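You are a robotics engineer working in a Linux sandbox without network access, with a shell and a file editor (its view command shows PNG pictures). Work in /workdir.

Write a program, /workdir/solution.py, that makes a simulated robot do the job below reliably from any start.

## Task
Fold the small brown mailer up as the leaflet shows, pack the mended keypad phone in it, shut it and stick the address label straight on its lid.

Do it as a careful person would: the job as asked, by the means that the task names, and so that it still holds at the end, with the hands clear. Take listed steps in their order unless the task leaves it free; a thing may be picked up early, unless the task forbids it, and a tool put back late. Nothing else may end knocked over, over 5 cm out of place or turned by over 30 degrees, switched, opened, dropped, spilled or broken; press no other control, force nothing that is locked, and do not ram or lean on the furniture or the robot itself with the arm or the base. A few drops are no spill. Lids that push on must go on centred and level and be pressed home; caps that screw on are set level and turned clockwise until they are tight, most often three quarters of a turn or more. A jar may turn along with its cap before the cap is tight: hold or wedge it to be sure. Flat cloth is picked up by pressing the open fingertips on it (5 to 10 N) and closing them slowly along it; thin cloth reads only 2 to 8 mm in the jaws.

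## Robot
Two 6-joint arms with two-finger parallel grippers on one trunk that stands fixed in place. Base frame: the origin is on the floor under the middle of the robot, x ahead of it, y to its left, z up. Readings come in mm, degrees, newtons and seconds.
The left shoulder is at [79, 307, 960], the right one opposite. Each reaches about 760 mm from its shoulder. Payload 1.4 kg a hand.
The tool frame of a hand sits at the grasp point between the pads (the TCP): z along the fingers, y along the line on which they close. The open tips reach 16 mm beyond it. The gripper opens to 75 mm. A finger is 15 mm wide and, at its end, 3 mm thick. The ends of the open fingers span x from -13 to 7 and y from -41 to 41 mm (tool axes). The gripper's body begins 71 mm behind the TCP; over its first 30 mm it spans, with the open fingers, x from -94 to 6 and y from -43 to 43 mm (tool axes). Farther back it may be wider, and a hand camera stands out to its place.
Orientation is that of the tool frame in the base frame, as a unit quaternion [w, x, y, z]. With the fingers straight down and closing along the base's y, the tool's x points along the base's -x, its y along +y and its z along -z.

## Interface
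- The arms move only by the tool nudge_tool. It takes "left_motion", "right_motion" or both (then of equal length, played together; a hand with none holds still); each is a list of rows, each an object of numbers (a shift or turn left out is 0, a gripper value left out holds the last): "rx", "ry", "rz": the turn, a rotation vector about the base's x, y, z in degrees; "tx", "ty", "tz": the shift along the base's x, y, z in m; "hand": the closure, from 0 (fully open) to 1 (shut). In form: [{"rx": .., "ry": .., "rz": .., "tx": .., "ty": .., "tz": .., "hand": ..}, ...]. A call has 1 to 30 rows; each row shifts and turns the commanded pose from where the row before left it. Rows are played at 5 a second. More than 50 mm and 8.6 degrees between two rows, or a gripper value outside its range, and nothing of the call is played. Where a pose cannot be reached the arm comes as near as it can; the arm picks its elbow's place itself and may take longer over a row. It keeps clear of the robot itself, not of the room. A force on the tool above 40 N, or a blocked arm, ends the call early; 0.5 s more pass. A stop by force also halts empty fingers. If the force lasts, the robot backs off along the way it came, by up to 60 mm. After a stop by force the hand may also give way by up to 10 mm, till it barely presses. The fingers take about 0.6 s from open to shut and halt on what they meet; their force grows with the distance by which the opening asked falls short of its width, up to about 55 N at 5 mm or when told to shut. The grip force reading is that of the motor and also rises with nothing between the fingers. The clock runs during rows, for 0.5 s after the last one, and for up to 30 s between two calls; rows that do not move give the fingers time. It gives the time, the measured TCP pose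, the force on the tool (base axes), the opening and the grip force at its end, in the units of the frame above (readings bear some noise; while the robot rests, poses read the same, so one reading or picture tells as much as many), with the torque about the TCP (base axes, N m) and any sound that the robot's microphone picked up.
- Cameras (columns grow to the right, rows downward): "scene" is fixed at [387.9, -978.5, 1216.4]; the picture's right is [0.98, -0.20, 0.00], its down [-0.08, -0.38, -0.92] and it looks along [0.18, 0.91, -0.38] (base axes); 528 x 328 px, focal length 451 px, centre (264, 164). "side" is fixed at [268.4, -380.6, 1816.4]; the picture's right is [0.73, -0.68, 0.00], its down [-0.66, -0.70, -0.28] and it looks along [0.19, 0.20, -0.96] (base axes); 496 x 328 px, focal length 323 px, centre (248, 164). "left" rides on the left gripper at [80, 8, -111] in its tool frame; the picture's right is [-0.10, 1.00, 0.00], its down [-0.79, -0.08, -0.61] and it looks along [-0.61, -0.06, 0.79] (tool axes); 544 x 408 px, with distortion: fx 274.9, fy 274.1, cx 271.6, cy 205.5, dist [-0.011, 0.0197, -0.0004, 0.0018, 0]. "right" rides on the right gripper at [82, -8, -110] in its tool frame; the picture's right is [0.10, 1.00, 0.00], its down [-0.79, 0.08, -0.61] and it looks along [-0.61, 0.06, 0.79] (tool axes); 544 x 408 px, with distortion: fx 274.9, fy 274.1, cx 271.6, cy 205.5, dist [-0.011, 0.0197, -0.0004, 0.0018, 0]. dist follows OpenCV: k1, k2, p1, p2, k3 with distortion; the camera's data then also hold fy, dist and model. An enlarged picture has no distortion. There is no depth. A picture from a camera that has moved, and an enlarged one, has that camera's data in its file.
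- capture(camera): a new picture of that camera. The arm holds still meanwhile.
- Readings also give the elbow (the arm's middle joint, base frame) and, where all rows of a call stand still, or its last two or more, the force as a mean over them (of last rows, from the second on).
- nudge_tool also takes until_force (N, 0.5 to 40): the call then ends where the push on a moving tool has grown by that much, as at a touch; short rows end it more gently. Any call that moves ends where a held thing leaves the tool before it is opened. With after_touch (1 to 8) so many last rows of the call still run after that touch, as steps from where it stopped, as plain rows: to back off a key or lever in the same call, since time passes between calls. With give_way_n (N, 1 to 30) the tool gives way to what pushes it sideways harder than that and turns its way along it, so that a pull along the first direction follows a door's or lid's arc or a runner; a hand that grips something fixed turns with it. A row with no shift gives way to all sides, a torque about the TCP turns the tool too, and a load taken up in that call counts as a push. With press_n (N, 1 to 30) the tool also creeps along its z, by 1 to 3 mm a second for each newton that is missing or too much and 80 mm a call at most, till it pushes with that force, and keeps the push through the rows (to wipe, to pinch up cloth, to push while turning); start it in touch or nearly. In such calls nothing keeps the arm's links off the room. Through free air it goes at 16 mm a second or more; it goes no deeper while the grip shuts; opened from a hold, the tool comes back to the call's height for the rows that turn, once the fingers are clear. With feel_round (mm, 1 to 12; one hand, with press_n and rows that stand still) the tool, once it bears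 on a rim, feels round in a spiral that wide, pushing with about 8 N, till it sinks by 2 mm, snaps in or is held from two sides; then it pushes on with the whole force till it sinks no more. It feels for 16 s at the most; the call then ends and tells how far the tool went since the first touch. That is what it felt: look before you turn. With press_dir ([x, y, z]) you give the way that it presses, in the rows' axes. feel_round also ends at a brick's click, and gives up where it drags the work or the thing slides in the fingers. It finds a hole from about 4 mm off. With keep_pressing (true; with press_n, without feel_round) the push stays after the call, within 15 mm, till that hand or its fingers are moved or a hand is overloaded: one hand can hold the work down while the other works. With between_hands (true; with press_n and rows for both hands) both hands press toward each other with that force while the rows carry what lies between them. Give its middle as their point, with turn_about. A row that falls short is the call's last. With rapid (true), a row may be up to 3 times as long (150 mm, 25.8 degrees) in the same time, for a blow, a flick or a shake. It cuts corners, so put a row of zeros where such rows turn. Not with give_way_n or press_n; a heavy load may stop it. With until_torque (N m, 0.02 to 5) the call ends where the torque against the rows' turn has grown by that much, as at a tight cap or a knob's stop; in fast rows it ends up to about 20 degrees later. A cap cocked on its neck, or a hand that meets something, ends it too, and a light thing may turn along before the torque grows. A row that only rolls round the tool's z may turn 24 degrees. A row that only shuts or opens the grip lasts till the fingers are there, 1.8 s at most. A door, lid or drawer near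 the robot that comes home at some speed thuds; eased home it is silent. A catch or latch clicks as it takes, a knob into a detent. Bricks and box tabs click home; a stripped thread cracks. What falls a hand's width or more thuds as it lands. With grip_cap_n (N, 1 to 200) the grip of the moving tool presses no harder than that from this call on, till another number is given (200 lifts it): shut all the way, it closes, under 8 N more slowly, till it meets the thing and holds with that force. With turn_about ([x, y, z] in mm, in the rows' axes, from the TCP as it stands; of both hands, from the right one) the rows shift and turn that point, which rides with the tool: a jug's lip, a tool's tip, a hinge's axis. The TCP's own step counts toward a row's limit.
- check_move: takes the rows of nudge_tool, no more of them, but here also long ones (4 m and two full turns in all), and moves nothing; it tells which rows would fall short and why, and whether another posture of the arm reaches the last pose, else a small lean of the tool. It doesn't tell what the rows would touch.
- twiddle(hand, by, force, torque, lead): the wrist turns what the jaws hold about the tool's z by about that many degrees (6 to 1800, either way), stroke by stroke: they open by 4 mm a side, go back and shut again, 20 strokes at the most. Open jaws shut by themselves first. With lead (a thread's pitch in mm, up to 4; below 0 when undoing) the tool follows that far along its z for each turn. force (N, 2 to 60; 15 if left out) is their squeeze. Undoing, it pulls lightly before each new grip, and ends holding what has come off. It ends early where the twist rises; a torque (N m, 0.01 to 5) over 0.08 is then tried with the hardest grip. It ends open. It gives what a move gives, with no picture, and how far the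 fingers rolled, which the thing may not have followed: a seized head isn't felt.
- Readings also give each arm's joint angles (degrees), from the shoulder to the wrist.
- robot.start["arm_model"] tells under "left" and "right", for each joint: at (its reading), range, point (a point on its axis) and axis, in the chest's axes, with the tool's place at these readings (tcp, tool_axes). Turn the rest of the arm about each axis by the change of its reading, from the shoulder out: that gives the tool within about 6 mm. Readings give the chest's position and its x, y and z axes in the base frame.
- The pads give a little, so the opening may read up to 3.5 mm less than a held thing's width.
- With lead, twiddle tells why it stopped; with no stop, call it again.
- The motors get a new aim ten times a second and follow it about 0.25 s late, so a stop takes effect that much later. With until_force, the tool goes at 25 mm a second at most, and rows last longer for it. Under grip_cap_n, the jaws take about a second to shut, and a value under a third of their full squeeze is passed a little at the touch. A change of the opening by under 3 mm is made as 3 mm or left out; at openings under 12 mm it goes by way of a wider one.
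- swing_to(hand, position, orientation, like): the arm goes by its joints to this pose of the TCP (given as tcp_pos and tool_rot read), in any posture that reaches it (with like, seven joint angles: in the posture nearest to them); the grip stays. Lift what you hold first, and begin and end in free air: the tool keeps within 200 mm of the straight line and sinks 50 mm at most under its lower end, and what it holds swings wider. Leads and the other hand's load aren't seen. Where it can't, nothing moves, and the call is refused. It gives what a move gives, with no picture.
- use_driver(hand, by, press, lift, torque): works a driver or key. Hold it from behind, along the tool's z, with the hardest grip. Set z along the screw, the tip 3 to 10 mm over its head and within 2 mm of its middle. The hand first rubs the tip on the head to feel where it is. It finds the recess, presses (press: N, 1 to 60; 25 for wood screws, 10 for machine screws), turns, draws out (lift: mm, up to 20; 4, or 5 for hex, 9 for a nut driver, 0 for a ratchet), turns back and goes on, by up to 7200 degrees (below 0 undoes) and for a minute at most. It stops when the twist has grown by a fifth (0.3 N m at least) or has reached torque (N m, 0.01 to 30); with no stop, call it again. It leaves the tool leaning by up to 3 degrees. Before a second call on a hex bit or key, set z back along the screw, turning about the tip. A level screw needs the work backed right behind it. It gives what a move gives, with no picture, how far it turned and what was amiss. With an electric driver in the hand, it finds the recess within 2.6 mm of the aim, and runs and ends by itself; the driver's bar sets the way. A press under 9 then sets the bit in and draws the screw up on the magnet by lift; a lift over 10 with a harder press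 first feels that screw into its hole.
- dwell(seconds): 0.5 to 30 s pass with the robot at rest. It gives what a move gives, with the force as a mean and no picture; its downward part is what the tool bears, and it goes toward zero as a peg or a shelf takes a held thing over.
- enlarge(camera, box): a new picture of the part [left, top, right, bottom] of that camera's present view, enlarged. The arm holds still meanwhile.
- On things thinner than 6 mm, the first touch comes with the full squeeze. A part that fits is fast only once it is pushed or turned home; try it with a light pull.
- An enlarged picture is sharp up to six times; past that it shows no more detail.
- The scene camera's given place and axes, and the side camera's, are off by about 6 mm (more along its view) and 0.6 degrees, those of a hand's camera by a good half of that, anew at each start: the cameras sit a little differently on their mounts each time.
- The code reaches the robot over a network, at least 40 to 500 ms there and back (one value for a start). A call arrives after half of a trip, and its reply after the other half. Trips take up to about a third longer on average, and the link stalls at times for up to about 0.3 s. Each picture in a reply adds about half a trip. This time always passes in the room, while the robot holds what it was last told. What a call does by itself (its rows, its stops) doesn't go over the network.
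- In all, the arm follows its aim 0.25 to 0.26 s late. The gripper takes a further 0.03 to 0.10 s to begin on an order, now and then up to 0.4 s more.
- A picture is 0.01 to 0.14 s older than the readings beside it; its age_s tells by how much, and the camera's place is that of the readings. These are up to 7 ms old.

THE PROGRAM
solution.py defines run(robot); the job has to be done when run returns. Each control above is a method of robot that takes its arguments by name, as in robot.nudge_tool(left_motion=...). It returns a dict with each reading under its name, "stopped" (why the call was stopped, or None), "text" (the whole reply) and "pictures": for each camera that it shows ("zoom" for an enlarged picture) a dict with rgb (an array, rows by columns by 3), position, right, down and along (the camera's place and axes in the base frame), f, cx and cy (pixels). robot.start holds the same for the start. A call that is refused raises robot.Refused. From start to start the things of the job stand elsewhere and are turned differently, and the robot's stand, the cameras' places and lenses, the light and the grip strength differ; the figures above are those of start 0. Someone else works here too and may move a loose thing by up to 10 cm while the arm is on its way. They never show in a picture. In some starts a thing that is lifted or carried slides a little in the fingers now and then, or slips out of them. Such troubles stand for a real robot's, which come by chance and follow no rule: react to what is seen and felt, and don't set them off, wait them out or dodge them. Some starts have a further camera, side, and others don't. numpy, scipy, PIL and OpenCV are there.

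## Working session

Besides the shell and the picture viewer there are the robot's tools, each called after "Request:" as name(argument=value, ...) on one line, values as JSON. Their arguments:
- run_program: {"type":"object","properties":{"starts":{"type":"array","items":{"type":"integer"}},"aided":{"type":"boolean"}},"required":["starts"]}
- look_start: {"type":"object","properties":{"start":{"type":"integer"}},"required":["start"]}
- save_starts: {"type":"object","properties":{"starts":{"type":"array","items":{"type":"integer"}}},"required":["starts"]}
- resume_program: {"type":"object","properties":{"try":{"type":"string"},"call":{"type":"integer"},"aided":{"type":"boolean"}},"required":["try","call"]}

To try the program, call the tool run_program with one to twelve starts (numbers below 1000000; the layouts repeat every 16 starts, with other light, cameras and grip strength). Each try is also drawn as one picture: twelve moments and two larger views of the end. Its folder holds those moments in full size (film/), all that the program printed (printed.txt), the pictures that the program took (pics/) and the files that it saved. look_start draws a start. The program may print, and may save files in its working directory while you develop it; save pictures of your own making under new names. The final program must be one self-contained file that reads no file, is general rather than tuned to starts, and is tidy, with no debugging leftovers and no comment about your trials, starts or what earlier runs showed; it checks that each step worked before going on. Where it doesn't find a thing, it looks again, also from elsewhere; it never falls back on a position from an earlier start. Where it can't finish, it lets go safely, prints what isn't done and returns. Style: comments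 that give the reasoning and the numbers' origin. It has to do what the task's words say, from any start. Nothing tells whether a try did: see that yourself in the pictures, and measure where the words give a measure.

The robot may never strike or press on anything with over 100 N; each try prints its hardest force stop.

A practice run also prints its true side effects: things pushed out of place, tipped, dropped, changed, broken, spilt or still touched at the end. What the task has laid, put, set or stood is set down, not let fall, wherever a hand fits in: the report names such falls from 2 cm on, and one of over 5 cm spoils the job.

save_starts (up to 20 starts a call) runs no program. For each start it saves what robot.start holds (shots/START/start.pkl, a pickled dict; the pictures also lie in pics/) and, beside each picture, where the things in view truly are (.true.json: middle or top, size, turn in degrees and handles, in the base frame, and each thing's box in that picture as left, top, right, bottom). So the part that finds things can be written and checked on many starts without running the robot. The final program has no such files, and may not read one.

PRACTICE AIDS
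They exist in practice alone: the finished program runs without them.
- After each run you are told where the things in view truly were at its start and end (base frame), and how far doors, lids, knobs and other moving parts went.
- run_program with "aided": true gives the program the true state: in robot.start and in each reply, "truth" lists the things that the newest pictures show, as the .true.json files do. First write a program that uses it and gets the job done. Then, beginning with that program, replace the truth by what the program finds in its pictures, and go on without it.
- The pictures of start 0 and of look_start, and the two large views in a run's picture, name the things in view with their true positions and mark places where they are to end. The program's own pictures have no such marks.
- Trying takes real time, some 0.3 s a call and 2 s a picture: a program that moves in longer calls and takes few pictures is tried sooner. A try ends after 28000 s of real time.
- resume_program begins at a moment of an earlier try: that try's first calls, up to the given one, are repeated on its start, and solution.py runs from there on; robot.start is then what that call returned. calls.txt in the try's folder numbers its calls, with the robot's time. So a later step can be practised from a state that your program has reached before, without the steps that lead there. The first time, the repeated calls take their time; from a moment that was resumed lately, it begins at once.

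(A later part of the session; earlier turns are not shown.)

```bash
cd /workdir && wc -l src/* && ls tools dev && cat src/10_geometry.py src/20_card.py src/30_arm.py
```

```text
   171 src/10_geometry.py
    67 src/20_card.py
   257 src/30_arm.py
   159 src/40_room.py
    92 src/45_moves.py
   175 src/50_views.py
   121 src/55_things.py
    98 src/70_survey.py
   149 src/75_pushing.py
   341 src/80_folding.py
   145 src/85_finishing.py
   150 src/88_stations.py
   110 src/90_job.py
  2035 total
dev:
__pycache__
base.py
blank.py
card.py
data.py
devtools.py
ex.py
fake.py
geo.py
job.py
old_solution.py
plan.py
probe_fit.py
rig.py
sol.py
steps.py

tools:
build.py
dry.sh
ed.py
fitarm.py
fitarm2.py
fitarm3.py
fric.py
go.sh
last.sh
layouts.py
log.py
log.sh
mont.py
outl.py
pnp.py
rect.py
scan.py
"""Fold the mailer, pack the phone, shut the lid and stick the address label on it.

The hand cameras first find the flat blank, whose known outline also calibrates both arms. From then on the
program goes round one loop: look at the mailer (its place and the angle of every crease), pick the first step of
the leaflet that is not yet done, plan it against a model of arms, card and surroundings, and do it. So every step
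is checked by the next look, and repeated where it did not take.

Units are mm, degrees and N. A pose is a 4x4 matrix. The mailer's frame has its origin in the middle of the base's
upper face, X to the right wall, Y to the back wall and Z up. "side" is +1 for right and -1 for left.
"""
from collections import Counter, namedtuple

import cv2
import numpy as np
from scipy.optimize import least_squares
from scipy.spatial import cKDTree
from scipy.spatial.transform import Rotation

RAD = np.pi / 180
EX, EY, EZ = np.eye(3)
TABLE = 740.0  # height of the bench, as the fixed cameras see it; the calibration refers both arms to it
CARD = 3.0  # thickness of the card


class Failed(Exception):
    """A step cannot be planned, or did not go as planned."""


class Stopped(Failed):
    """The robot has ended a move early."""


# ---------------------------------------------------------------------------------------------------- geometry
def unit(v):
    v = np.asarray(v, float)
    return v / (np.linalg.norm(v, axis=-1, keepdims=True) + 1e-12)


def sin(degrees):
    return np.sin(np.radians(degrees))


def cos(degrees):
    return np.cos(np.radians(degrees))


def wrap(degrees):
    return (degrees + 180) % 360 - 180


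def from_rotvec(v):
    return cv2.Rodrigues(np.asarray(v, float))[0]


def rot(axis, degrees):
    return from_rotvec(unit(axis) * degrees * RAD)


def turned(order, *degrees):
    """Turns about the named axes, each riding on those before it. Takes whole arrays of angles."""
    angles = np.stack(np.broadcast_arrays(*degrees), -1)
    turns = Rotation.from_euler(order, angles.reshape(-1, len(order)), degrees=True)
    return turns.as_matrix().reshape(angles.shape[:-1] + (3, 3))


def vector(*parts):
    return np.stack(np.broadcast_arrays(*parts), -1).astype(float)


def pose(R=None, p=(0, 0, 0)):
    T = np.eye(4)
    T[:3, 3] = p
    if R is not None:
        T[:3, :3] = R
    return T


def level(x, y, yaw, z=TABLE + CARD):
    """Pose of something that lies level; by default at the height of the mailer's frame."""
    return pose(rot(EZ, yaw), (x, y, z))


def xy_yaw(T):
    return np.array([T[0, 3], T[1, 3], np.arctan2(T[1, 0], T[0, 0]) / RAD])


def inv(T):
    return pose(T[:3, :3].T, -T[:3, :3].T @ T[:3, 3])


def apply(T, points):
    return np.asarray(points, float) @ T[:3, :3].T + T[:3, 3]


def shift(T, by):
    T = np.array(T)
    T[..., :3, 3] += by
    return T


def about(point, axis, degrees):
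    """The turn about a line."""
    R = rot(axis, degrees)
    return pose(R, point - R @ np.asarray(point, float))


def diff(A, B):
    """Shift and rotation vector (radians) that lead from B to A."""
    return np.r_[A[:3, 3] - B[:3, 3], Rotation.from_matrix(A[:3, :3] @ B[:3, :3].T).as_rotvec()]


def line(A, B, step=30, turn=6):
    """Poses from after A up to B, at most step and turn apart."""
    d = diff(B, A)
    n = int(np.ceil(max(1, np.linalg.norm(d[:3]) / step, np.linalg.norm(d[3:]) / RAD / turn)))
    return [pose(from_rotvec(d[3:] * k / n) @ A[:3, :3], A[:3, 3] + d[:3] * k / n) for k in range(1, n + 1)]


def axes(z, x):
    """The rotation with this z axis and an x axis as near to x as can be."""
    z = unit(z)
    x = unit(x - z * np.dot(x, z))
    return np.stack([x, np.cross(z, x), z], 1)


def between(table, u):
    """The row u of a table of key values; a fractional u lies between two rows."""
    return np.array([np.interp(u, np.arange(len(table)), column) for column in np.transpose(table)])


def mirrored(half):
    """A whole outline from its right half."""
    return np.array(list(half) + [(-x, y) for x, y in half[::-1] if x], float)


def rectangle(length, width):
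    return np.array([(1, -1), (1, 1), (-1, 1), (-1, -1)]) * (length / 2, width / 2)


def lifted(points, z=0.0):
    points = np.asarray(points, float)
    return np.concatenate([points, np.full(points.shape[:-1] + (1,), z)], -1)


def edge_samples(outline, step):
    """Points along an anticlockwise outline, and the way it runs at each."""
    points, along = [], []
    for a, b in zip(outline, np.roll(outline, -1, 0)):
        length = np.linalg.norm(b - a)
        n = max(1, int(length / step)) * (length >= 5)
        points += [a + (b - a) * (k + 0.5) / n for k in range(n)]
        along += [(b - a) / length] * n
    return lifted(points), lifted(along)


class Outline:
    """A flat shape with a table of the distance to its edge (below 0 inside), at 1 mm."""
    MARGIN = 70

    def __init__(self, points):
        self.points = np.array(points, float)
        self.low = np.floor(self.points.min(0)) - self.MARGIN
        size = np.ceil(self.points.max(0) + self.MARGIN - self.low).astype(int)
        mask = np.zeros(size[::-1] * 2, np.uint8)
        cv2.fillPoly(mask, [np.int32((self.points - self.low) * 32)], 1, shift=4)
        inside, outside = (cv2.distanceTransform(m, cv2.DIST_L2, cv2.DIST_MASK_PRECISE) for m in (mask, 1 - mask))
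        self.field = (outside - inside)[::2, ::2].T / 2

    def distance(self, p):
        i, j = (np.clip(np.rint(p[..., k] - self.low[k]), 0, self.field.shape[k] - 1).astype(int) for k in (0, 1))
        return self.field[i, j]


# ---------------------------------------------------------------------------------------------------- the mailer
# The cut of the blank, measured in pictures taken from straight above: its right half, from the thumb notch in the
# front wall round to the middle of the tuck flap.
BLANK = mirrored([
    (0, -91.1), (5.6, -92.6), (9.6, -96.6), (11.1, -102), (90.8, -102), (90.8, -100), (114, -98.4), (140, -84.4),
    (140, -60.5), (137, -57.3), (137, -55.1), (142, -55.1), (142, -51.6), (194.3, -48.5), (194.3, -38),
    (196.4, -36.5), (196.4, -20.5), (194.3, -19), (194.3, 19), (196.4, 20.5), (196.4, 36.5), (194.3, 38),
    (194.3, 48.5), (142, 51.6), (142, 55.1), (137, 55.1), (137, 57.3), (140, 60.5), (140, 84.4), (114, 98.4),
    (90.8, 100), (90.8, 101.5), (83, 101.5), (83, 105.5), (89, 106.8), (100, 113.9), (109.6, 126.3), (116.4, 139.3),
    (121, 149.3), (121, 186.5), (82.4, 200.2), (82.4, 206.3), (77.5, 206.3), (77.5, 228.5), (75.2, 235.8),
    (70.8, 242), (64.6, 246.2), (57.5, 248.4), (0, 248.4)])
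BLANK_SHAPE = Outline(BLANK)
LETTER = {1: "R", -1: "L"}


class Panel:
    """A stiff part of the blank. It hangs on its parent by a crease through `hinge`, and lies toward `outward`."""

    def __init__(self, parent, hinge, outward, points):
        self.parent, self.outline = parent, Outline(points)
        self.hinge = np.array([*hinge, -CARD / 2])
        self.axis = np.array([outward[1], -outward[0], 0.0])


def cut_panels():
    """Parents come before their children. A crease reads 0 when flat and 90 when folded up."""
    panels = {
        "base": Panel(None, (0, 0), (0, 1), rectangle(186, 108)),
        "front": Panel("base", (0, -54), (0, -1), mirrored([(0, -91), (8, -94), (11, -102), (90.8, -102), (90.8, -54)])),
        "back": Panel("base", (0, 54), (0, 1), mirrored([(90.8, 54), (90.8, 101.7)])),
        "lid": Panel("back", (0, 102), (0, 1), mirrored([(82.4, 102), (82.4, 206.5)])),
        "tuck": Panel("lid", (0, 207), (0, 1), mirrored(
            [(77.5, 207), (77.5, 228.5), (75.2, 235.8), (70.8, 242), (64.6, 246.2), (57.5, 248.4)]))}
    ear = [(90, 57.3), (137, 57.3), (140, 60.5), (140, 84.4), (114, 98.4), (90, 100)]
    # On either side: front and back ear, outer wall, wall top, inner wall with its two tabs, and the lid's wing.
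    halves = {
        "fear": ("front", 90, [(x, -y) for x, y in ear[::-1]]),
        "bear": ("back", 90, ear),
        "out": ("base", 93, [(93, -55.1), (141, -55.1), (141, 55.1), (93, 55.1)]),
        "top": ("out", 141, [(141, -51.6), (148, -51.3), (148, 51.3), (141, 51.6)]),
        "in": ("top", 148, [(148, -51.3), (194.3, -48.5), (194.3, -38), (196.4, -36.5), (196.4, -20.5), (194.3, -19),
                            (194.3, 19), (196.4, 20.5), (196.4, 36.5), (194.3, 38), (194.3, 48.5), (148, 51.3)]),
        "wing": ("lid", 82, [(82, 105.5), (89, 106.8), (100, 113.9), (109.6, 126.3), (116.4, 139.3), (121, 149.3),
                             (121, 186.5), (82, 200.2)])}
    for side, letter in LETTER.items():
        for name, (parent, x, points) in halves.items():
            panels[letter + name] = Panel(letter + parent if parent in halves else parent, (side * x, 0), (side, 0),
                                          [(side * a, b) for a, b in points[::side]])
    return panels


PANELS = cut_panels()
CREASES = list(PANELS)[1:]


def frames(angles):
    """For each panel, the pose that takes a point of the flat blank to the mailer's frame.

    The angle "tilt" rocks the whole mailer about the front crease.
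    """
    out = {"base": about((0, -54, -CARD), EX, angles.get("tilt", 0))}
    for name in CREASES:
        panel = PANELS[name]
        out[name] = out[panel.parent] @ about(panel.hinge, panel.axis, angles.get(name, 0))
    return out


# ---------------------------------------------------------------------------------------------------- the arms
HANDS = {-1: "left", 1: "right"}
JOINTS = [0, 1, 3, 4, 5, 6]  # the third of the seven readings belongs to no joint
OPEN = 75.0
TIP = np.array([0, 0, 16.0])  # the point between the fingertips, in the tool's frame
# What the joints do under load, from the readings beside camera poses: the servo's stiffness (N m per radian), the
# give of the link that no reading shows (radians per N m), its slack, and the lag that friction usually causes.
SERVO = np.array([80, 80, 80, 10, 10, 10.0])
GIVE = np.array([0, 0.045, -0.07, 0.72, 0.85, 0]) * RAD
SLACK = np.array([-0.165, -0.07, -0.04, -0.02, -0.06, -0.03]) * RAD
FRICTION = np.array([0.2, 1.0, 0.95, 0.75, 0.7, 0.6]) * RAD
MASSES = np.array([1.47, 0.98, 0.47, 0.40, 0.55])  # kg: upper arm, forearm, two wrist links, gripper
SHOULDER_TILT = -0.9  # both shoulder mounts nod by about this much


def place(R, p, point=TIP):
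    """Tool poses with the rotations R that put a point of the tool at p. Takes whole arrays."""
    R = np.asarray(R)
    p = np.asarray(p, float) - (R @ np.asarray(point, float)[..., None])[..., 0]
    T = np.zeros(p.shape[:-1] + (4, 4))
    T[..., :3, :3], T[..., :3, 3], T[..., 3, 3] = R, p, 1
    return T


def read_pose(reply, hand):
    w, x, y, z = reply[hand + "_tool_rot"]
    return pose(Rotation.from_quat([x, y, z, w]).as_matrix(), reply[hand + "_tcp_pos"])


def camera_pose(picture):
    R = np.stack([picture["right"], picture["down"], picture["along"]], 1)
    return pose(Rotation.from_matrix(R).as_matrix(), picture["position"])


class Chain:
    """The arm as its readings see it. Joint angles are in radians."""

    def __init__(self, model, chest):
        self.home = np.radians(model["at"])[JOINTS]
        self.limits = np.radians(model["range"])[JOINTS]
        self.points = np.array(model["point"])[JOINTS] + chest
        self.axes = unit(np.array(model["axis"])[JOINTS])
        R = Rotation.from_matrix(np.array(model["tool_axes"]).T).as_matrix()
        self.tool = pose(R, np.array(model["tcp"]) + chest)

    def links(self, q):
        """The tool's pose, and a point on each joint's axis and its direction."""
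        R, p, points, directions = np.eye(3), np.zeros(3), np.empty((6, 3)), np.empty((6, 3))
        for i in range(6):
            points[i], directions[i] = R @ self.points[i] + p, R @ self.axes[i]
            R = R @ from_rotvec(self.axes[i] * (q[i] - self.home[i]))
            p = points[i] - R @ self.points[i]
        return pose(R, p) @ self.tool, points, directions

    def forward(self, q):
        return self.links(q)[0]

    def jacobian(self, q):
        T, points, directions = self.links(q)
        return T, np.vstack([np.cross(directions, T[:3, 3] - points).T, directions.T])

    def inverse(self, T, q, limited=True):
        """Joint angles for T, from q on, and the mm that they fall short (a radian counts as 200 mm)."""
        weights = np.array([1, 1, 1, 200, 200, 200.0])
        for _ in range(40):
            now, J = self.jacobian(q)
            error, J = diff(T, now) * weights, J * weights[:, None]
            if np.abs(error).max() < 0.01:
                break
            step = np.linalg.solve(J.T @ J + 10 * np.eye(6), J.T @ error)
            q = q + step * min(1, 0.4 / np.abs(step).max())
            q = np.clip(q, *self.limits.T) if limited else q
        return q, np.linalg.norm(error)


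class Arm:
    """One soft arm: where its tool truly is, and what to command so that it gets somewhere and pushes there.

    A joint stops short of its command by its friction, and gives way to a load like a spring. Both are added to
    the commands beforehand, which makes the arm exact in free air and lets it press with a chosen force.
    """

    def __init__(self, side, start):
        self.side, self.name = side, HANDS[side]
        self.chain = Chain(start["arm_model"][self.name], np.round(start["chest position"], -1))
        self.read(start)
        self.command_q = self.q.copy()
        self.nominal_mount = inv(read_pose(start, self.name)) @ camera_pose(start["pictures"][self.name])
        self.offset, self.friction = np.zeros(6), FRICTION.copy()
        self.doubt = np.tile(np.diag([0.15, 0.3]) ** 2 * RAD ** 2, (6, 1, 1))  # of offset and friction
        self.opening, self.load, self.travelled = OPEN, np.zeros(9), np.zeros(6)
        self.calibrate(np.eye(18)[16] * SHOULDER_TILT)
        self.restart(start)

    def calibrate(self, x):
        """x: six joint zeros, shift and turn of the camera's mount, shift and turn of the shoulder."""
        shoulder = pose(None, self.chain.points[0])
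        self.zero = x[:6] * RAD
        self.mount = self.nominal_mount @ pose(from_rotvec(x[9:12] * RAD), x[6:9])
        self.base = shoulder @ pose(from_rotvec(x[15:18] * RAD), x[12:15]) @ inv(shoulder)
        self.goal, self.goal_q = self.pose(), self.q.copy()

    def read(self, reply):
        rough = np.radians(reply[self.name + "_joint angles"])[JOINTS]
        self.q = self.chain.inverse(read_pose(reply, self.name), rough, limited=False)[0]
        self.width = reply[self.name + "_width"]

    def restart(self, reply):
        """After a stop, the robot takes the place it has reached for its command, though not exactly."""
        self.command, self.command_q = read_pose(reply, self.name), self.q.copy()
        self.goal, self.goal_q = self.pose(), self.q.copy()
        self.heading, self.adrift = np.zeros(6), True

    def gravity(self, q):
        T, points, directions = self.chain.links(q)
        centres = np.array([points[1:3].mean(0), points[2:4].mean(0), points[4], points[5], apply(T, (-45, 0, -110))])
        borne = MASSES * (np.arange(1, 6) >= np.arange(6)[:, None])
        lever = ((centres - points[:, None]) * borne[..., None]).sum(1) / 1000
        return -9.81 * (directions[:, 0] * lever[:, 1] - directions[:, 1] * lever[:, 0])

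    def friction_at(self, q):
        """The shoulder's friction grows with the weight it bears."""
        return self.friction + np.eye(6)[1] * 0.13 * RAD * (abs(self.gravity(q)[1]) - 7)

    def bent(self):
        """The joint angles with the give and slack that the readings miss."""
        lag, friction = self.command_q - self.q, self.friction_at(self.q)
        torque = SERVO * (lag - self.offset - np.clip(lag - self.offset, -friction, friction))
        return self.q + GIVE * (self.gravity(self.q) - torque) + SLACK * np.clip(lag / FRICTION, -1, 1)

    def pose(self):
        return self.base @ self.chain.forward(self.bent() + self.zero)

    def compliance(self, point):
        """How far a point of the tool gives way, in mm per N."""
        T, J = self.chain.jacobian(self.q)
        moves = J[:3] + np.cross(J[3:].T, T[:3, :3] @ point).T
        return moves @ np.diag(1 / SERVO + GIVE) @ moves.T / 1000

    def plan(self, path, loads):
        """The poses to command for a path of true poses. A load is force, point of the tool, and torque (N mm)."""
        q, resting, heading, travelled, commands = self.goal_q, self.q, self.heading, np.zeros(6), []
        for T, load in zip(path, loads):
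            q, short = self.chain.inverse(inv(self.base) @ T, q + self.zero + GIVE * self.gravity(q))
            if short > 15:
                raise Failed(f"the {self.name} arm does not reach")
            q = q - self.zero - GIVE * self.gravity(q)
            step = q - resting
            moving = np.abs(step) > 0.12 * RAD
            travelled = np.where(moving & (np.sign(step) != heading), 0, travelled) + np.abs(step) * moving
            heading, resting = np.where(moving, np.sign(step), heading), np.where(moving, q, resting)
            wrench = np.r_[load[:3], np.cross(T[:3, :3] @ load[3:6], load[:3]) + load[6:]]
            spring = self.chain.jacobian(q)[1].T @ wrench / 1000 * (1 / SERVO + GIVE)
            commands.append(q + self.offset + heading * (0.9 * self.friction_at(q) - SLACK) + spring)
        state = dict(goal=path[-1], goal_q=q, heading=heading, travelled=travelled, load=loads[-1], command_q=commands[-1])
        return [self.chain.forward(c) for c in commands], state

    def learn(self):
        """After a move through free air, a Kalman filter per joint updates its offset and its friction."""
        lag = self.command_q - self.q - self.offset - self.heading * self.friction_at(self.q)
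        self.doubt += np.diag([0.05, 0.03]) ** 2 * RAD ** 2
        for i in np.flatnonzero(self.travelled > 0.8 * RAD):
            seen = np.array([1, self.heading[i]])
            gain = self.doubt[i] @ seen / (seen @ self.doubt[i] @ seen + (0.2 * RAD) ** 2)
            self.offset[i] += gain[0] * np.clip(lag[i], -RAD, RAD)
            self.friction[i] += gain[1] * np.clip(lag[i], -RAD, RAD)
            self.doubt[i] -= np.outer(gain, seen @ self.doubt[i])


def load(force, point=TIP, torque=(0, 0, 0)):
    """What a point of the tool is to exert."""
    return np.r_[force, point, torque].astype(float)


def padded(values, n):
    values = list(values)
    return values + values[-1:] * (n - len(values))


class Rig:
    """Both arms behind the robot's calls."""

    def __init__(self, robot):
        self.robot = robot
        self.arms = {side: Arm(side, robot.start) for side in HANDS}
        self.stopped, self.heard = None, ""

    def call(self, name, **arguments):
        reply = getattr(self.robot, name)(**arguments)
        dev_call(self, name, reply)  #DEV
        if "left_tcp_pos" in reply:
            for arm in self.arms.values():
                arm.read(reply)
        return reply

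    def play(self, moves, rest=1, free=False, cap=None, resumes=4):
        """moves: arm -> (true poses, openings, loads), one row each; shorter lists hold their last value."""
        n = max(len(path) for path, _, _ in moves.values())
        moves = {arm: [padded(values, n) for values in move] for arm, move in moves.items()}
        plans = {arm: arm.plan(path, loads) for arm, (path, _, loads) in moves.items()}
        rows, source = {arm: [] for arm in moves}, []
        for k in range(n):
            steps = {arm: diff(plan[k], plan[k - 1] if k else arm.command) for arm, (plan, _) in plans.items()}
            parts = int(np.ceil(max(max(1, np.linalg.norm(d[:3]) / 49, np.linalg.norm(d[3:]) / RAD / 8.5)
                                    for d in steps.values())))  # a row may have 50 mm and 8.6 degrees
            source += [k] * parts
            for arm, d in steps.items():
                row = np.r_[d[:3] / parts / 1000, d[3:] / RAD / parts, np.clip(1 - moves[arm][1][k] / OPEN, 0, 1)]
                rows[arm] += [dict(zip(("tx", "ty", "tz", "rx", "ry", "rz", "hand"), row.tolist()))] * parts
        source += [n - 1] * rest
        for arm, (plan, state) in plans.items():
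            vars(arm).update(state, command=plan[-1], opening=moves[arm][1][-1])
            rows[arm] += [{"hand": rows[arm][-1]["hand"]}] * rest
        options, self.heard = {} if cap is None else {"grip_cap_n": cap}, ""
        for first in range(0, len(source), 30):
            reply = self.call("nudge_tool", **{a.name + "_motion": rows[a][first:first + 30] for a in moves}, **options)
            self.stopped, self.heard = reply["stopped"], self.heard + reply["text"]
            if self.stopped:
                # A stop lets go of both arms' commands, also of an arm that only stood and pressed.
                for arm in self.arms.values():
                    if arm not in moves and arm.load[:3].any():
                        moves[arm] = [[arm.goal] * n, [arm.opening] * n, [arm.load] * n]
                    arm.restart(reply)
                # Card that slips off a finger counts as a thing lost, but is no reason to stop folding.
                if "left the tool" in self.stopped and resumes:
                    row = [int(word) for word in self.stopped.split() if word.isdigit()][:1] or [1]
                    k = source[min(first + row[0], len(source)) - 1]
                    left = {arm: [values[k:] for values in move] for arm, move in moves.items()}
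                    return self.play(left, rest, False, cap, resumes - 1)
                raise Stopped(self.stopped)
        for arm in moves:
            arm.adrift |= f"{arm.name} hand out of reach" in self.heard
            if free and arm.adrift and not arm.load[:3].any():
                self.anchor(arm)
            elif free:
                arm.learn()

    def anchor(self, arm):
        """Rows are relative, so after a stop the robot's command is not exactly known. A swing sets it anew."""
        arm.command_q = arm.command_q - arm.offset
        arm.command = arm.chain.forward(arm.command_q)
        x, y, z, w = Rotation.from_matrix(arm.command[:3, :3]).as_quat().tolist()
        try:
            self.call("swing_to", hand=arm.name, position=arm.command[:3, 3].tolist(), orientation=[w, x, y, z],
                      like=np.insert(np.degrees(arm.command_q), 2, 0).tolist())
        except self.robot.Refused as refusal:
            dev_log("  swing refused", refusal)  #DEV
            arm.restart(self.call("dwell", seconds=0.5))
            return
        arm.offset, arm.adrift = np.zeros(6), False
        arm.doubt[:, 0], arm.doubt[:, :, 0], arm.doubt[:, 0, 0] = 0, 0, (0.15 * RAD) ** 2
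        dev_log("  anchored", arm.name, *[(a.command_q - a.q) / RAD for a in self.arms.values()], verbose=True)  #DEV

    def dwell(self, seconds):
        self.call("dwell", seconds=seconds)
```

```bash
cd /workdir && cat src/40_room.py src/45_moves.py
```

```text
# ---------------------------------------------------------------------------------------------------- clearance
AHEAD = rot(EZ, -90)  # the mailer's axes when its front faces the robot
UPRIGHT = axes(-EZ, -EY)  # fingers down, closing along X, the camera toward the mailer's front


def hand_turn(side, angles):
    """The tool's rotation in the mailer's axes, for arrays of (lean, back, spin).

    From UPRIGHT, spin swings the camera to the hand's own side, lean tips the wrist to that side, and back tips
    it toward the mailer's front.
    """
    lean, back, spin = np.moveaxis(np.asarray(angles, float), -1, 0)
    return turned("XYZ", back, side * lean, side * spin) @ UPRIGHT


def hand_tilt(side, tilt, azimuth, spin=0):
    """The rotation that tips the wrist toward an azimuth (0: the front, 90: its own side), both fingertips level."""
    return turned("ZXZ", side * azimuth, tilt, side * spin) @ UPRIGHT


def posture(arm, T):
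    """Closed-form inverse kinematics for whole arrays of poses, with the link lengths of the arm model.

    Gives the degrees that are left to the nearest joint limit, and points along wrist, forearm and upper arm.
    """
    upper, fore, wrist_link, s = 264.0, 252.2, 74.0, -arm.side
    shoulder, R = np.array([60, 300 * s, 960.0]), T[..., :3, :3]
    wrist = R @ (-44, 0, -166.3) + T[..., :3, 3] - shoulder
    x, z, outward = R[..., 0], R[..., 2], unit(wrist * (1, 1, 0))
    pitch = np.arctan2((z * outward).sum(-1), z[..., 2]) % (2 * np.pi)
    along = outward * np.sin(pitch)[..., None] + EZ * np.cos(pitch)[..., None]
    across = outward * np.cos(pitch)[..., None] - EZ * np.sin(pitch)[..., None]
    knuckle = wrist - wrist_link * along
    r, h = (knuckle * outward).sum(-1) - 20, knuckle[..., 2]
    bend = np.arccos(np.clip((r * r + h * h - upper ** 2 - fore ** 2) / (2 * upper * fore), -1, 1))
    lift = np.arctan2(r, h) - np.arctan2(fore * np.sin(bend), upper + fore * np.cos(bend))
    q = np.stack([-s * np.arctan2(wrist[..., 1], wrist[..., 0]), lift, bend + 13.76 * RAD,
                  pitch - lift - bend - 13.76 * RAD, np.arccos(np.clip(-s * (z * np.cross(EZ, outward)).sum(-1), -1, 1)),
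                  np.arctan2((x * np.cross(-s * z, across)).sum(-1), (x * across).sum(-1))], -1)
    margin = np.minimum(q - arm.chain.limits[:, 0], arm.chain.limits[:, 1] - q).min(-1) / RAD
    margin = np.minimum(margin, (upper + fore - np.hypot(r, h)) / 2)
    elbow = outward * (20 + upper * np.sin(lift))[..., None] + EZ * upper * np.cos(lift)[..., None]
    points = [wrist - across * 45, wrist - across * 70] + [knuckle + (elbow - knuckle) * t for t in np.linspace(0, 1, 6)]
    return margin, np.stack(points + [elbow * t for t in (0.75, 0.5, 0.25, 0)], -2) + shoulder


def hand_spheres():
    """The shut hand as spheres: centre, radius, the finger it moves with (-1, 0, 1), and the gap it should keep."""
    spheres = []
    for finger in (-1, 1):
        for z in (13, 5, -5, -17, -30, -44, -60):  # a finger thickens toward its root, and its -x side slopes out
            r = 1.5 + (16 - z) * 0.1
            back = -5 if z > 10 else -13 - max(0, 4 - z) * 1.05
            spheres += [(x, finger * r, z, r + 1, finger, 3 * (z < -10))
                        for x in np.linspace(6 - r, back + r, int(max(2, (6 - back) / max(2 * r, 8) + 1)))]
    spheres += [(x, y, -85, 15, 0, 6) for x in (-80, -56, -32, -8) for y in (-30, -10, 10, 30)]  # rail
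    spheres += [(-44, 0, z, 31, 0, 10) for z in (-110, -135, -160, -185)]  # motor
    spheres += [(x, 0, -113, 7, 0, 12) for x in (0, 20, 40, 60)] + [(88, 0, -120, 22, 0, 8)]  # camera on its stalk
    return np.array(spheres)


HAND = hand_spheres()
RADIUS = np.r_[HAND[:, 3], 33, 33, 42, [40] * 9]  # the hand's spheres, then those of the arm
KEEP = np.r_[HAND[:, 5], [12] * 12]  # 0 marks the fingertips
FINGER = np.r_[HAND[:, 4] != 0, [False] * 12]


def body(arm, T, opening):
    """The centres of the arm's spheres at the poses T, and the margin to its joint limits."""
    margin, links = posture(arm, T)
    local = HAND[:, :3] + np.asarray(opening, float)[..., None, None] / 2 * HAND[:, 4:5] * EY
    return np.concatenate([local @ np.swapaxes(T[..., :3, :3], -1, -2) + T[..., None, :3, 3], links], -2), margin


def swept(arm, T, opening):
    """The space that an arm takes up over the poses T: a search tree for each size of sphere."""
    centres = body(arm, np.asarray(T), opening)[0].reshape(-1, len(RADIUS), 3)
    sizes = (0, 5, 10, 15, 22, 33, 42)
    return [(cKDTree(centres[:, (RADIUS > low) & (RADIUS <= high)].reshape(-1, 3)), high)
            for low, high in zip(sizes, sizes[1:])]


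def block_gap(points, block):
    T, half = block
    return np.linalg.norm(np.maximum(np.abs(apply(inv(T), points)) - half, 0), axis=-1)


class Room:
    """What is known of the things on the bench, and the search for hand poses that keep clear of them."""

    def __init__(self):
        self.M = None  # the mailer's pose
        self.angles = dict.fromkeys(CREASES, 0.0)
        self.cramp = 0.0  # the mm of room that the plans made so far lack
        self.blocks = {"trunk": (pose(None, (0, 0, 426)), np.array([162, 900, 426]))}  # pose and half sizes

    def state(self, **changes):
        return {**self.angles, **changes}

    def spot(self, name, x, y, off, changes):
        """The point `off` mm off the outer face of a panel, at (x, y) of the flat blank, in the mailer's frame."""
        return apply(frames(self.state(**changes))[name], (x, y, -CARD - off))

    def gaps(self, arm, T, opening, states=None, touch=(), other=()):
        """Spare room of each candidate path T[n], by what limits it. states: the creases at each pose of the paths.

        The fingers may meet the panels in `touch`; `other` is the space swept by the other arm.
        """
        centres, margin = body(arm, T, opening)
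        need = RADIUS + KEEP
        gaps = {"reach": (margin - 6).min(-1) * 1.5, "bench": (centres[..., 2] - TABLE - need)[..., KEEP > 0].min((1, 2))}
        camera = centres[..., len(HAND) - 1:len(HAND), :]  # the one part of the hand that can meet its own upper arm
        gaps["own arm"] = np.linalg.norm(camera - centres[..., -5:, :], axis=-1).min((1, 2)) - 100
        for name, block in self.blocks.items():
            gaps[name] = (block_gap(centres, block) - need - 10).min((1, 2))
        states = [] if self.M is None else states or [self.angles]
        for k, angles in enumerate(states):
            points = centres[:, k:k + 1] if len(states) == centres.shape[1] else centres
            for name, F in frames(angles).items():
                if F[2, 2] > 0.999 and abs(F[2, 3]) < CARD:  # it lies on the bench
                    continue
                p = apply(inv(self.M @ F), points)
                gap = np.hypot(np.maximum(PANELS[name].outline.distance(p), 0),
                               np.maximum(np.abs(p[..., 2] + CARD / 2) - CARD / 2, 0)) - need
                gap = np.where(KEEP == 0, 99, gap + 12 * FINGER) if name in touch else gap + 8 * (KEEP == 0)
                gaps[name] = np.minimum(gaps.get(name, 99), gap.min((1, 2)))
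        for tree, radius in other:
            gap = (tree.query(centres, distance_upper_bound=100)[0] - radius - RADIUS - 14).min((1, 2))
            gaps["other arm"] = np.minimum(gaps.get("other arm", 99), gap)
        return gaps

    def spare(self, *arguments, **options):
        return np.min(list(self.gaps(*arguments, **options).values()), 0)

    def best(self, arm, make, like, span, opening, states=None, touch=(), other=(), pull=6):
        """Searches like +- span for the numbers whose path make(x), in the mailer's frame, has the most room.

        10 mm to spare are enough; beyond that, numbers near `like` win. Gives the path and the numbers.
        """
        like, span, rng = np.array(like, float), np.array(span, float), np.random.default_rng(0)
        tries = np.vstack([0 * like, rng.uniform(-1, 1, (160, len(like))) * (span > 0)])
        for generation in range(5):
            if generation == 0 and self.spare(arm, self.M @ make(like[None]), opening, states, touch, other)[0] >= 10:
                kept = tries[:1]
                break
            spare = self.spare(arm, self.M @ make(like + tries * span), opening, states, touch, other)
            kept = tries[np.argsort(pull * np.sqrt((tries ** 2).mean(1)) - np.minimum(spare, 10))[:10]]
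            noise = rng.normal(0, 0.25 * 0.7 ** generation, (80, len(like)))
            tries = np.vstack([kept, np.clip(np.repeat(kept, 8, 0) + noise, -1, 1) * (span > 0)])
        x = like + kept[0] * span
        path = make(x[None])
        gaps = {name: gap[0] for name, gap in self.gaps(arm, self.M @ path, opening, states, touch, other).items()}
        dev_plan(self, arm, x, gaps)  #DEV
        self.cramp += max(0, -min(gaps.values()))
        if min(gaps.values()) < -15 or gaps["reach"] < -6:
            raise Failed(f"no room for the {arm.name} hand ({min(gaps, key=gaps.get)})")
        return path[0], x


# ---------------------------------------------------------------------------------------------------- moving
class Mover(Room):
    """Moves of the hands that all steps share."""

    def __init__(self, robot):
        super().__init__()
        self.rig = Rig(robot)
        self.arms = self.rig.arms

    def tip(self, arm, point=TIP):
        """Where a point of the tool is, in the mailer's frame."""
        return apply(inv(self.M) @ arm.pose(), point)

    def together(self, moves, **options):
        """moves: arm -> (poses, opening, force). Opening and force are one value or a list; None keeps the opening."""
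        full = {}
        for arm, (path, opening, force) in moves.items():
            loads = [f if len(f) == 9 else load(f) for f in np.atleast_2d(np.zeros(3) if force is None else force)]
            full[arm] = (path, np.atleast_1d(arm.opening if opening is None else opening), loads)
        self.rig.play(full, **options)

    def go(self, arm, path, opening=None, force=None, **options):
        self.together({arm: (path, opening, force)}, **options)

    def stay(self, arm, rows, opening=None, force=None, **options):
        self.go(arm, [arm.goal] * rows, opening, force, **options)

    def via(self, arm, keys, step=8, turn=5, opening=None, force=None, **options):
        """Straight from one key pose to the next."""
        path, openings = [arm.goal], [arm.opening]
        for T, width in zip(keys, np.broadcast_to(arm.opening if opening is None else opening, len(keys))):
            part = line(path[-1], T, step, turn)
            path += part
            openings += list(np.linspace(openings[-1], width, len(part) + 1)[1:])
        self.go(arm, path[1:], openings[1:], force, **options)

    def route(self, arm, goal, opening, other):
        """The shortest of some detours (higher, farther out, nearer) that is clear: poses, openings and spare room."""
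        def numbers(T):
            back, lean, spin = Rotation.from_matrix(AHEAD.T @ T[:3, :3] @ UPRIGHT.T).as_euler("XYZ", degrees=True)
            return np.r_[apply(T, TIP), lean * arm.side, back, wrap(spin * arm.side - 30) + 30]  # as the wrist turns

        def poses(x):
            return place(AHEAD @ hand_turn(arm.side, x[..., 3:]), x[..., :3])

        start, end, routes = numbers(arm.goal), numbers(goal), []
        for height in (0, 800, 850, 900, 960):
            a, b = (np.r_[x[:2], max(x[2], height), x[3:]] for x in (start, end))
            routes += [(start, a, (a + b) / 2 - (near, arm.side * out, 0, 0, 0, 0), b, end)
                       for out in (0, 80, 160) for near in (0, 90)]
        routes = np.array(routes)
        widths = np.array([arm.opening, arm.opening, (arm.opening + opening) / 2, opening, opening])
        t = np.linspace(0, 1, 7)[1:, None]
        samples = poses((routes[:, :-1, None] * (1 - t) + routes[:, 1:, None] * t).reshape(len(routes), -1, 6))
        sampled_widths = np.interp(np.arange(1, 25) / 6, range(5), widths)
        spare = self.spare(arm, samples[:1], sampled_widths, other=other)
        if spare[0] < 8:
            spare = self.spare(arm, samples, sampled_widths, other=other)
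        lengths = np.linalg.norm(np.diff(routes[:len(spare), :, :3], axis=1), axis=-1).sum(1)
        k = np.argmax(np.minimum(spare, 8) - lengths / 100)
        path, openings = [], []
        for i, (a, b) in enumerate(zip(routes[k], routes[k][1:])):
            n = int(np.ceil(max(np.linalg.norm((b - a)[:3]) / 40, np.abs(b - a)[3:].sum() / 9)))
            path += list(poses(np.linspace(a, b, n + 1)[1:])) if n else []
            openings += list(np.linspace(widths[i], widths[i + 1], n + 1)[1:])
        dev_route(self, arm, samples[k:k + 1], sampled_widths, other, spare[k])  #DEV
        return path or [goal], openings[:-1] + [opening], spare[k]

    def standing(self, arm):
        return swept(arm, [arm.goal], arm.opening)

    def travel(self, arm, goal, opening=None, **options):
        path, openings, spare = self.route(arm, goal, arm.opening if opening is None else opening,
                                           self.standing(self.arms[-arm.side]))
        if spare < -25:
            raise Failed(f"no way for the {arm.name} hand")
        self.go(arm, path, openings, **{"free": True, **options})

    def travel_both(self, goals, opening, **options):
        """goals: side -> pose. The hands go at the same time if they stay apart, else one after the other."""
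        routes = {self.arms[side]: self.route(self.arms[side], T, opening, ()) for side, T in goals.items()}
        n = max(len(path) for path, _, _ in routes.values())
        a, b = (body(arm, np.array(padded(path, n)), padded(widths, n))[0] for arm, (path, widths, _) in routes.items())
        apart = (np.linalg.norm(a[:, :, None] - b[:, None], axis=-1) - RADIUS - RADIUS[:, None]).min()
        if apart > 20 and min(spare for _, _, spare in routes.values()) > -25:
            self.together({arm: (path, widths, None) for arm, (path, widths, _) in routes.items()}, free=True, **options)
            return
        blocked = {s: self.route(self.arms[s], T, opening, self.standing(self.arms[-s]))[2] for s, T in goals.items()}
        for side in sorted(goals, key=blocked.get, reverse=True):
            self.travel(self.arms[side], goals[side], opening, **options)
```

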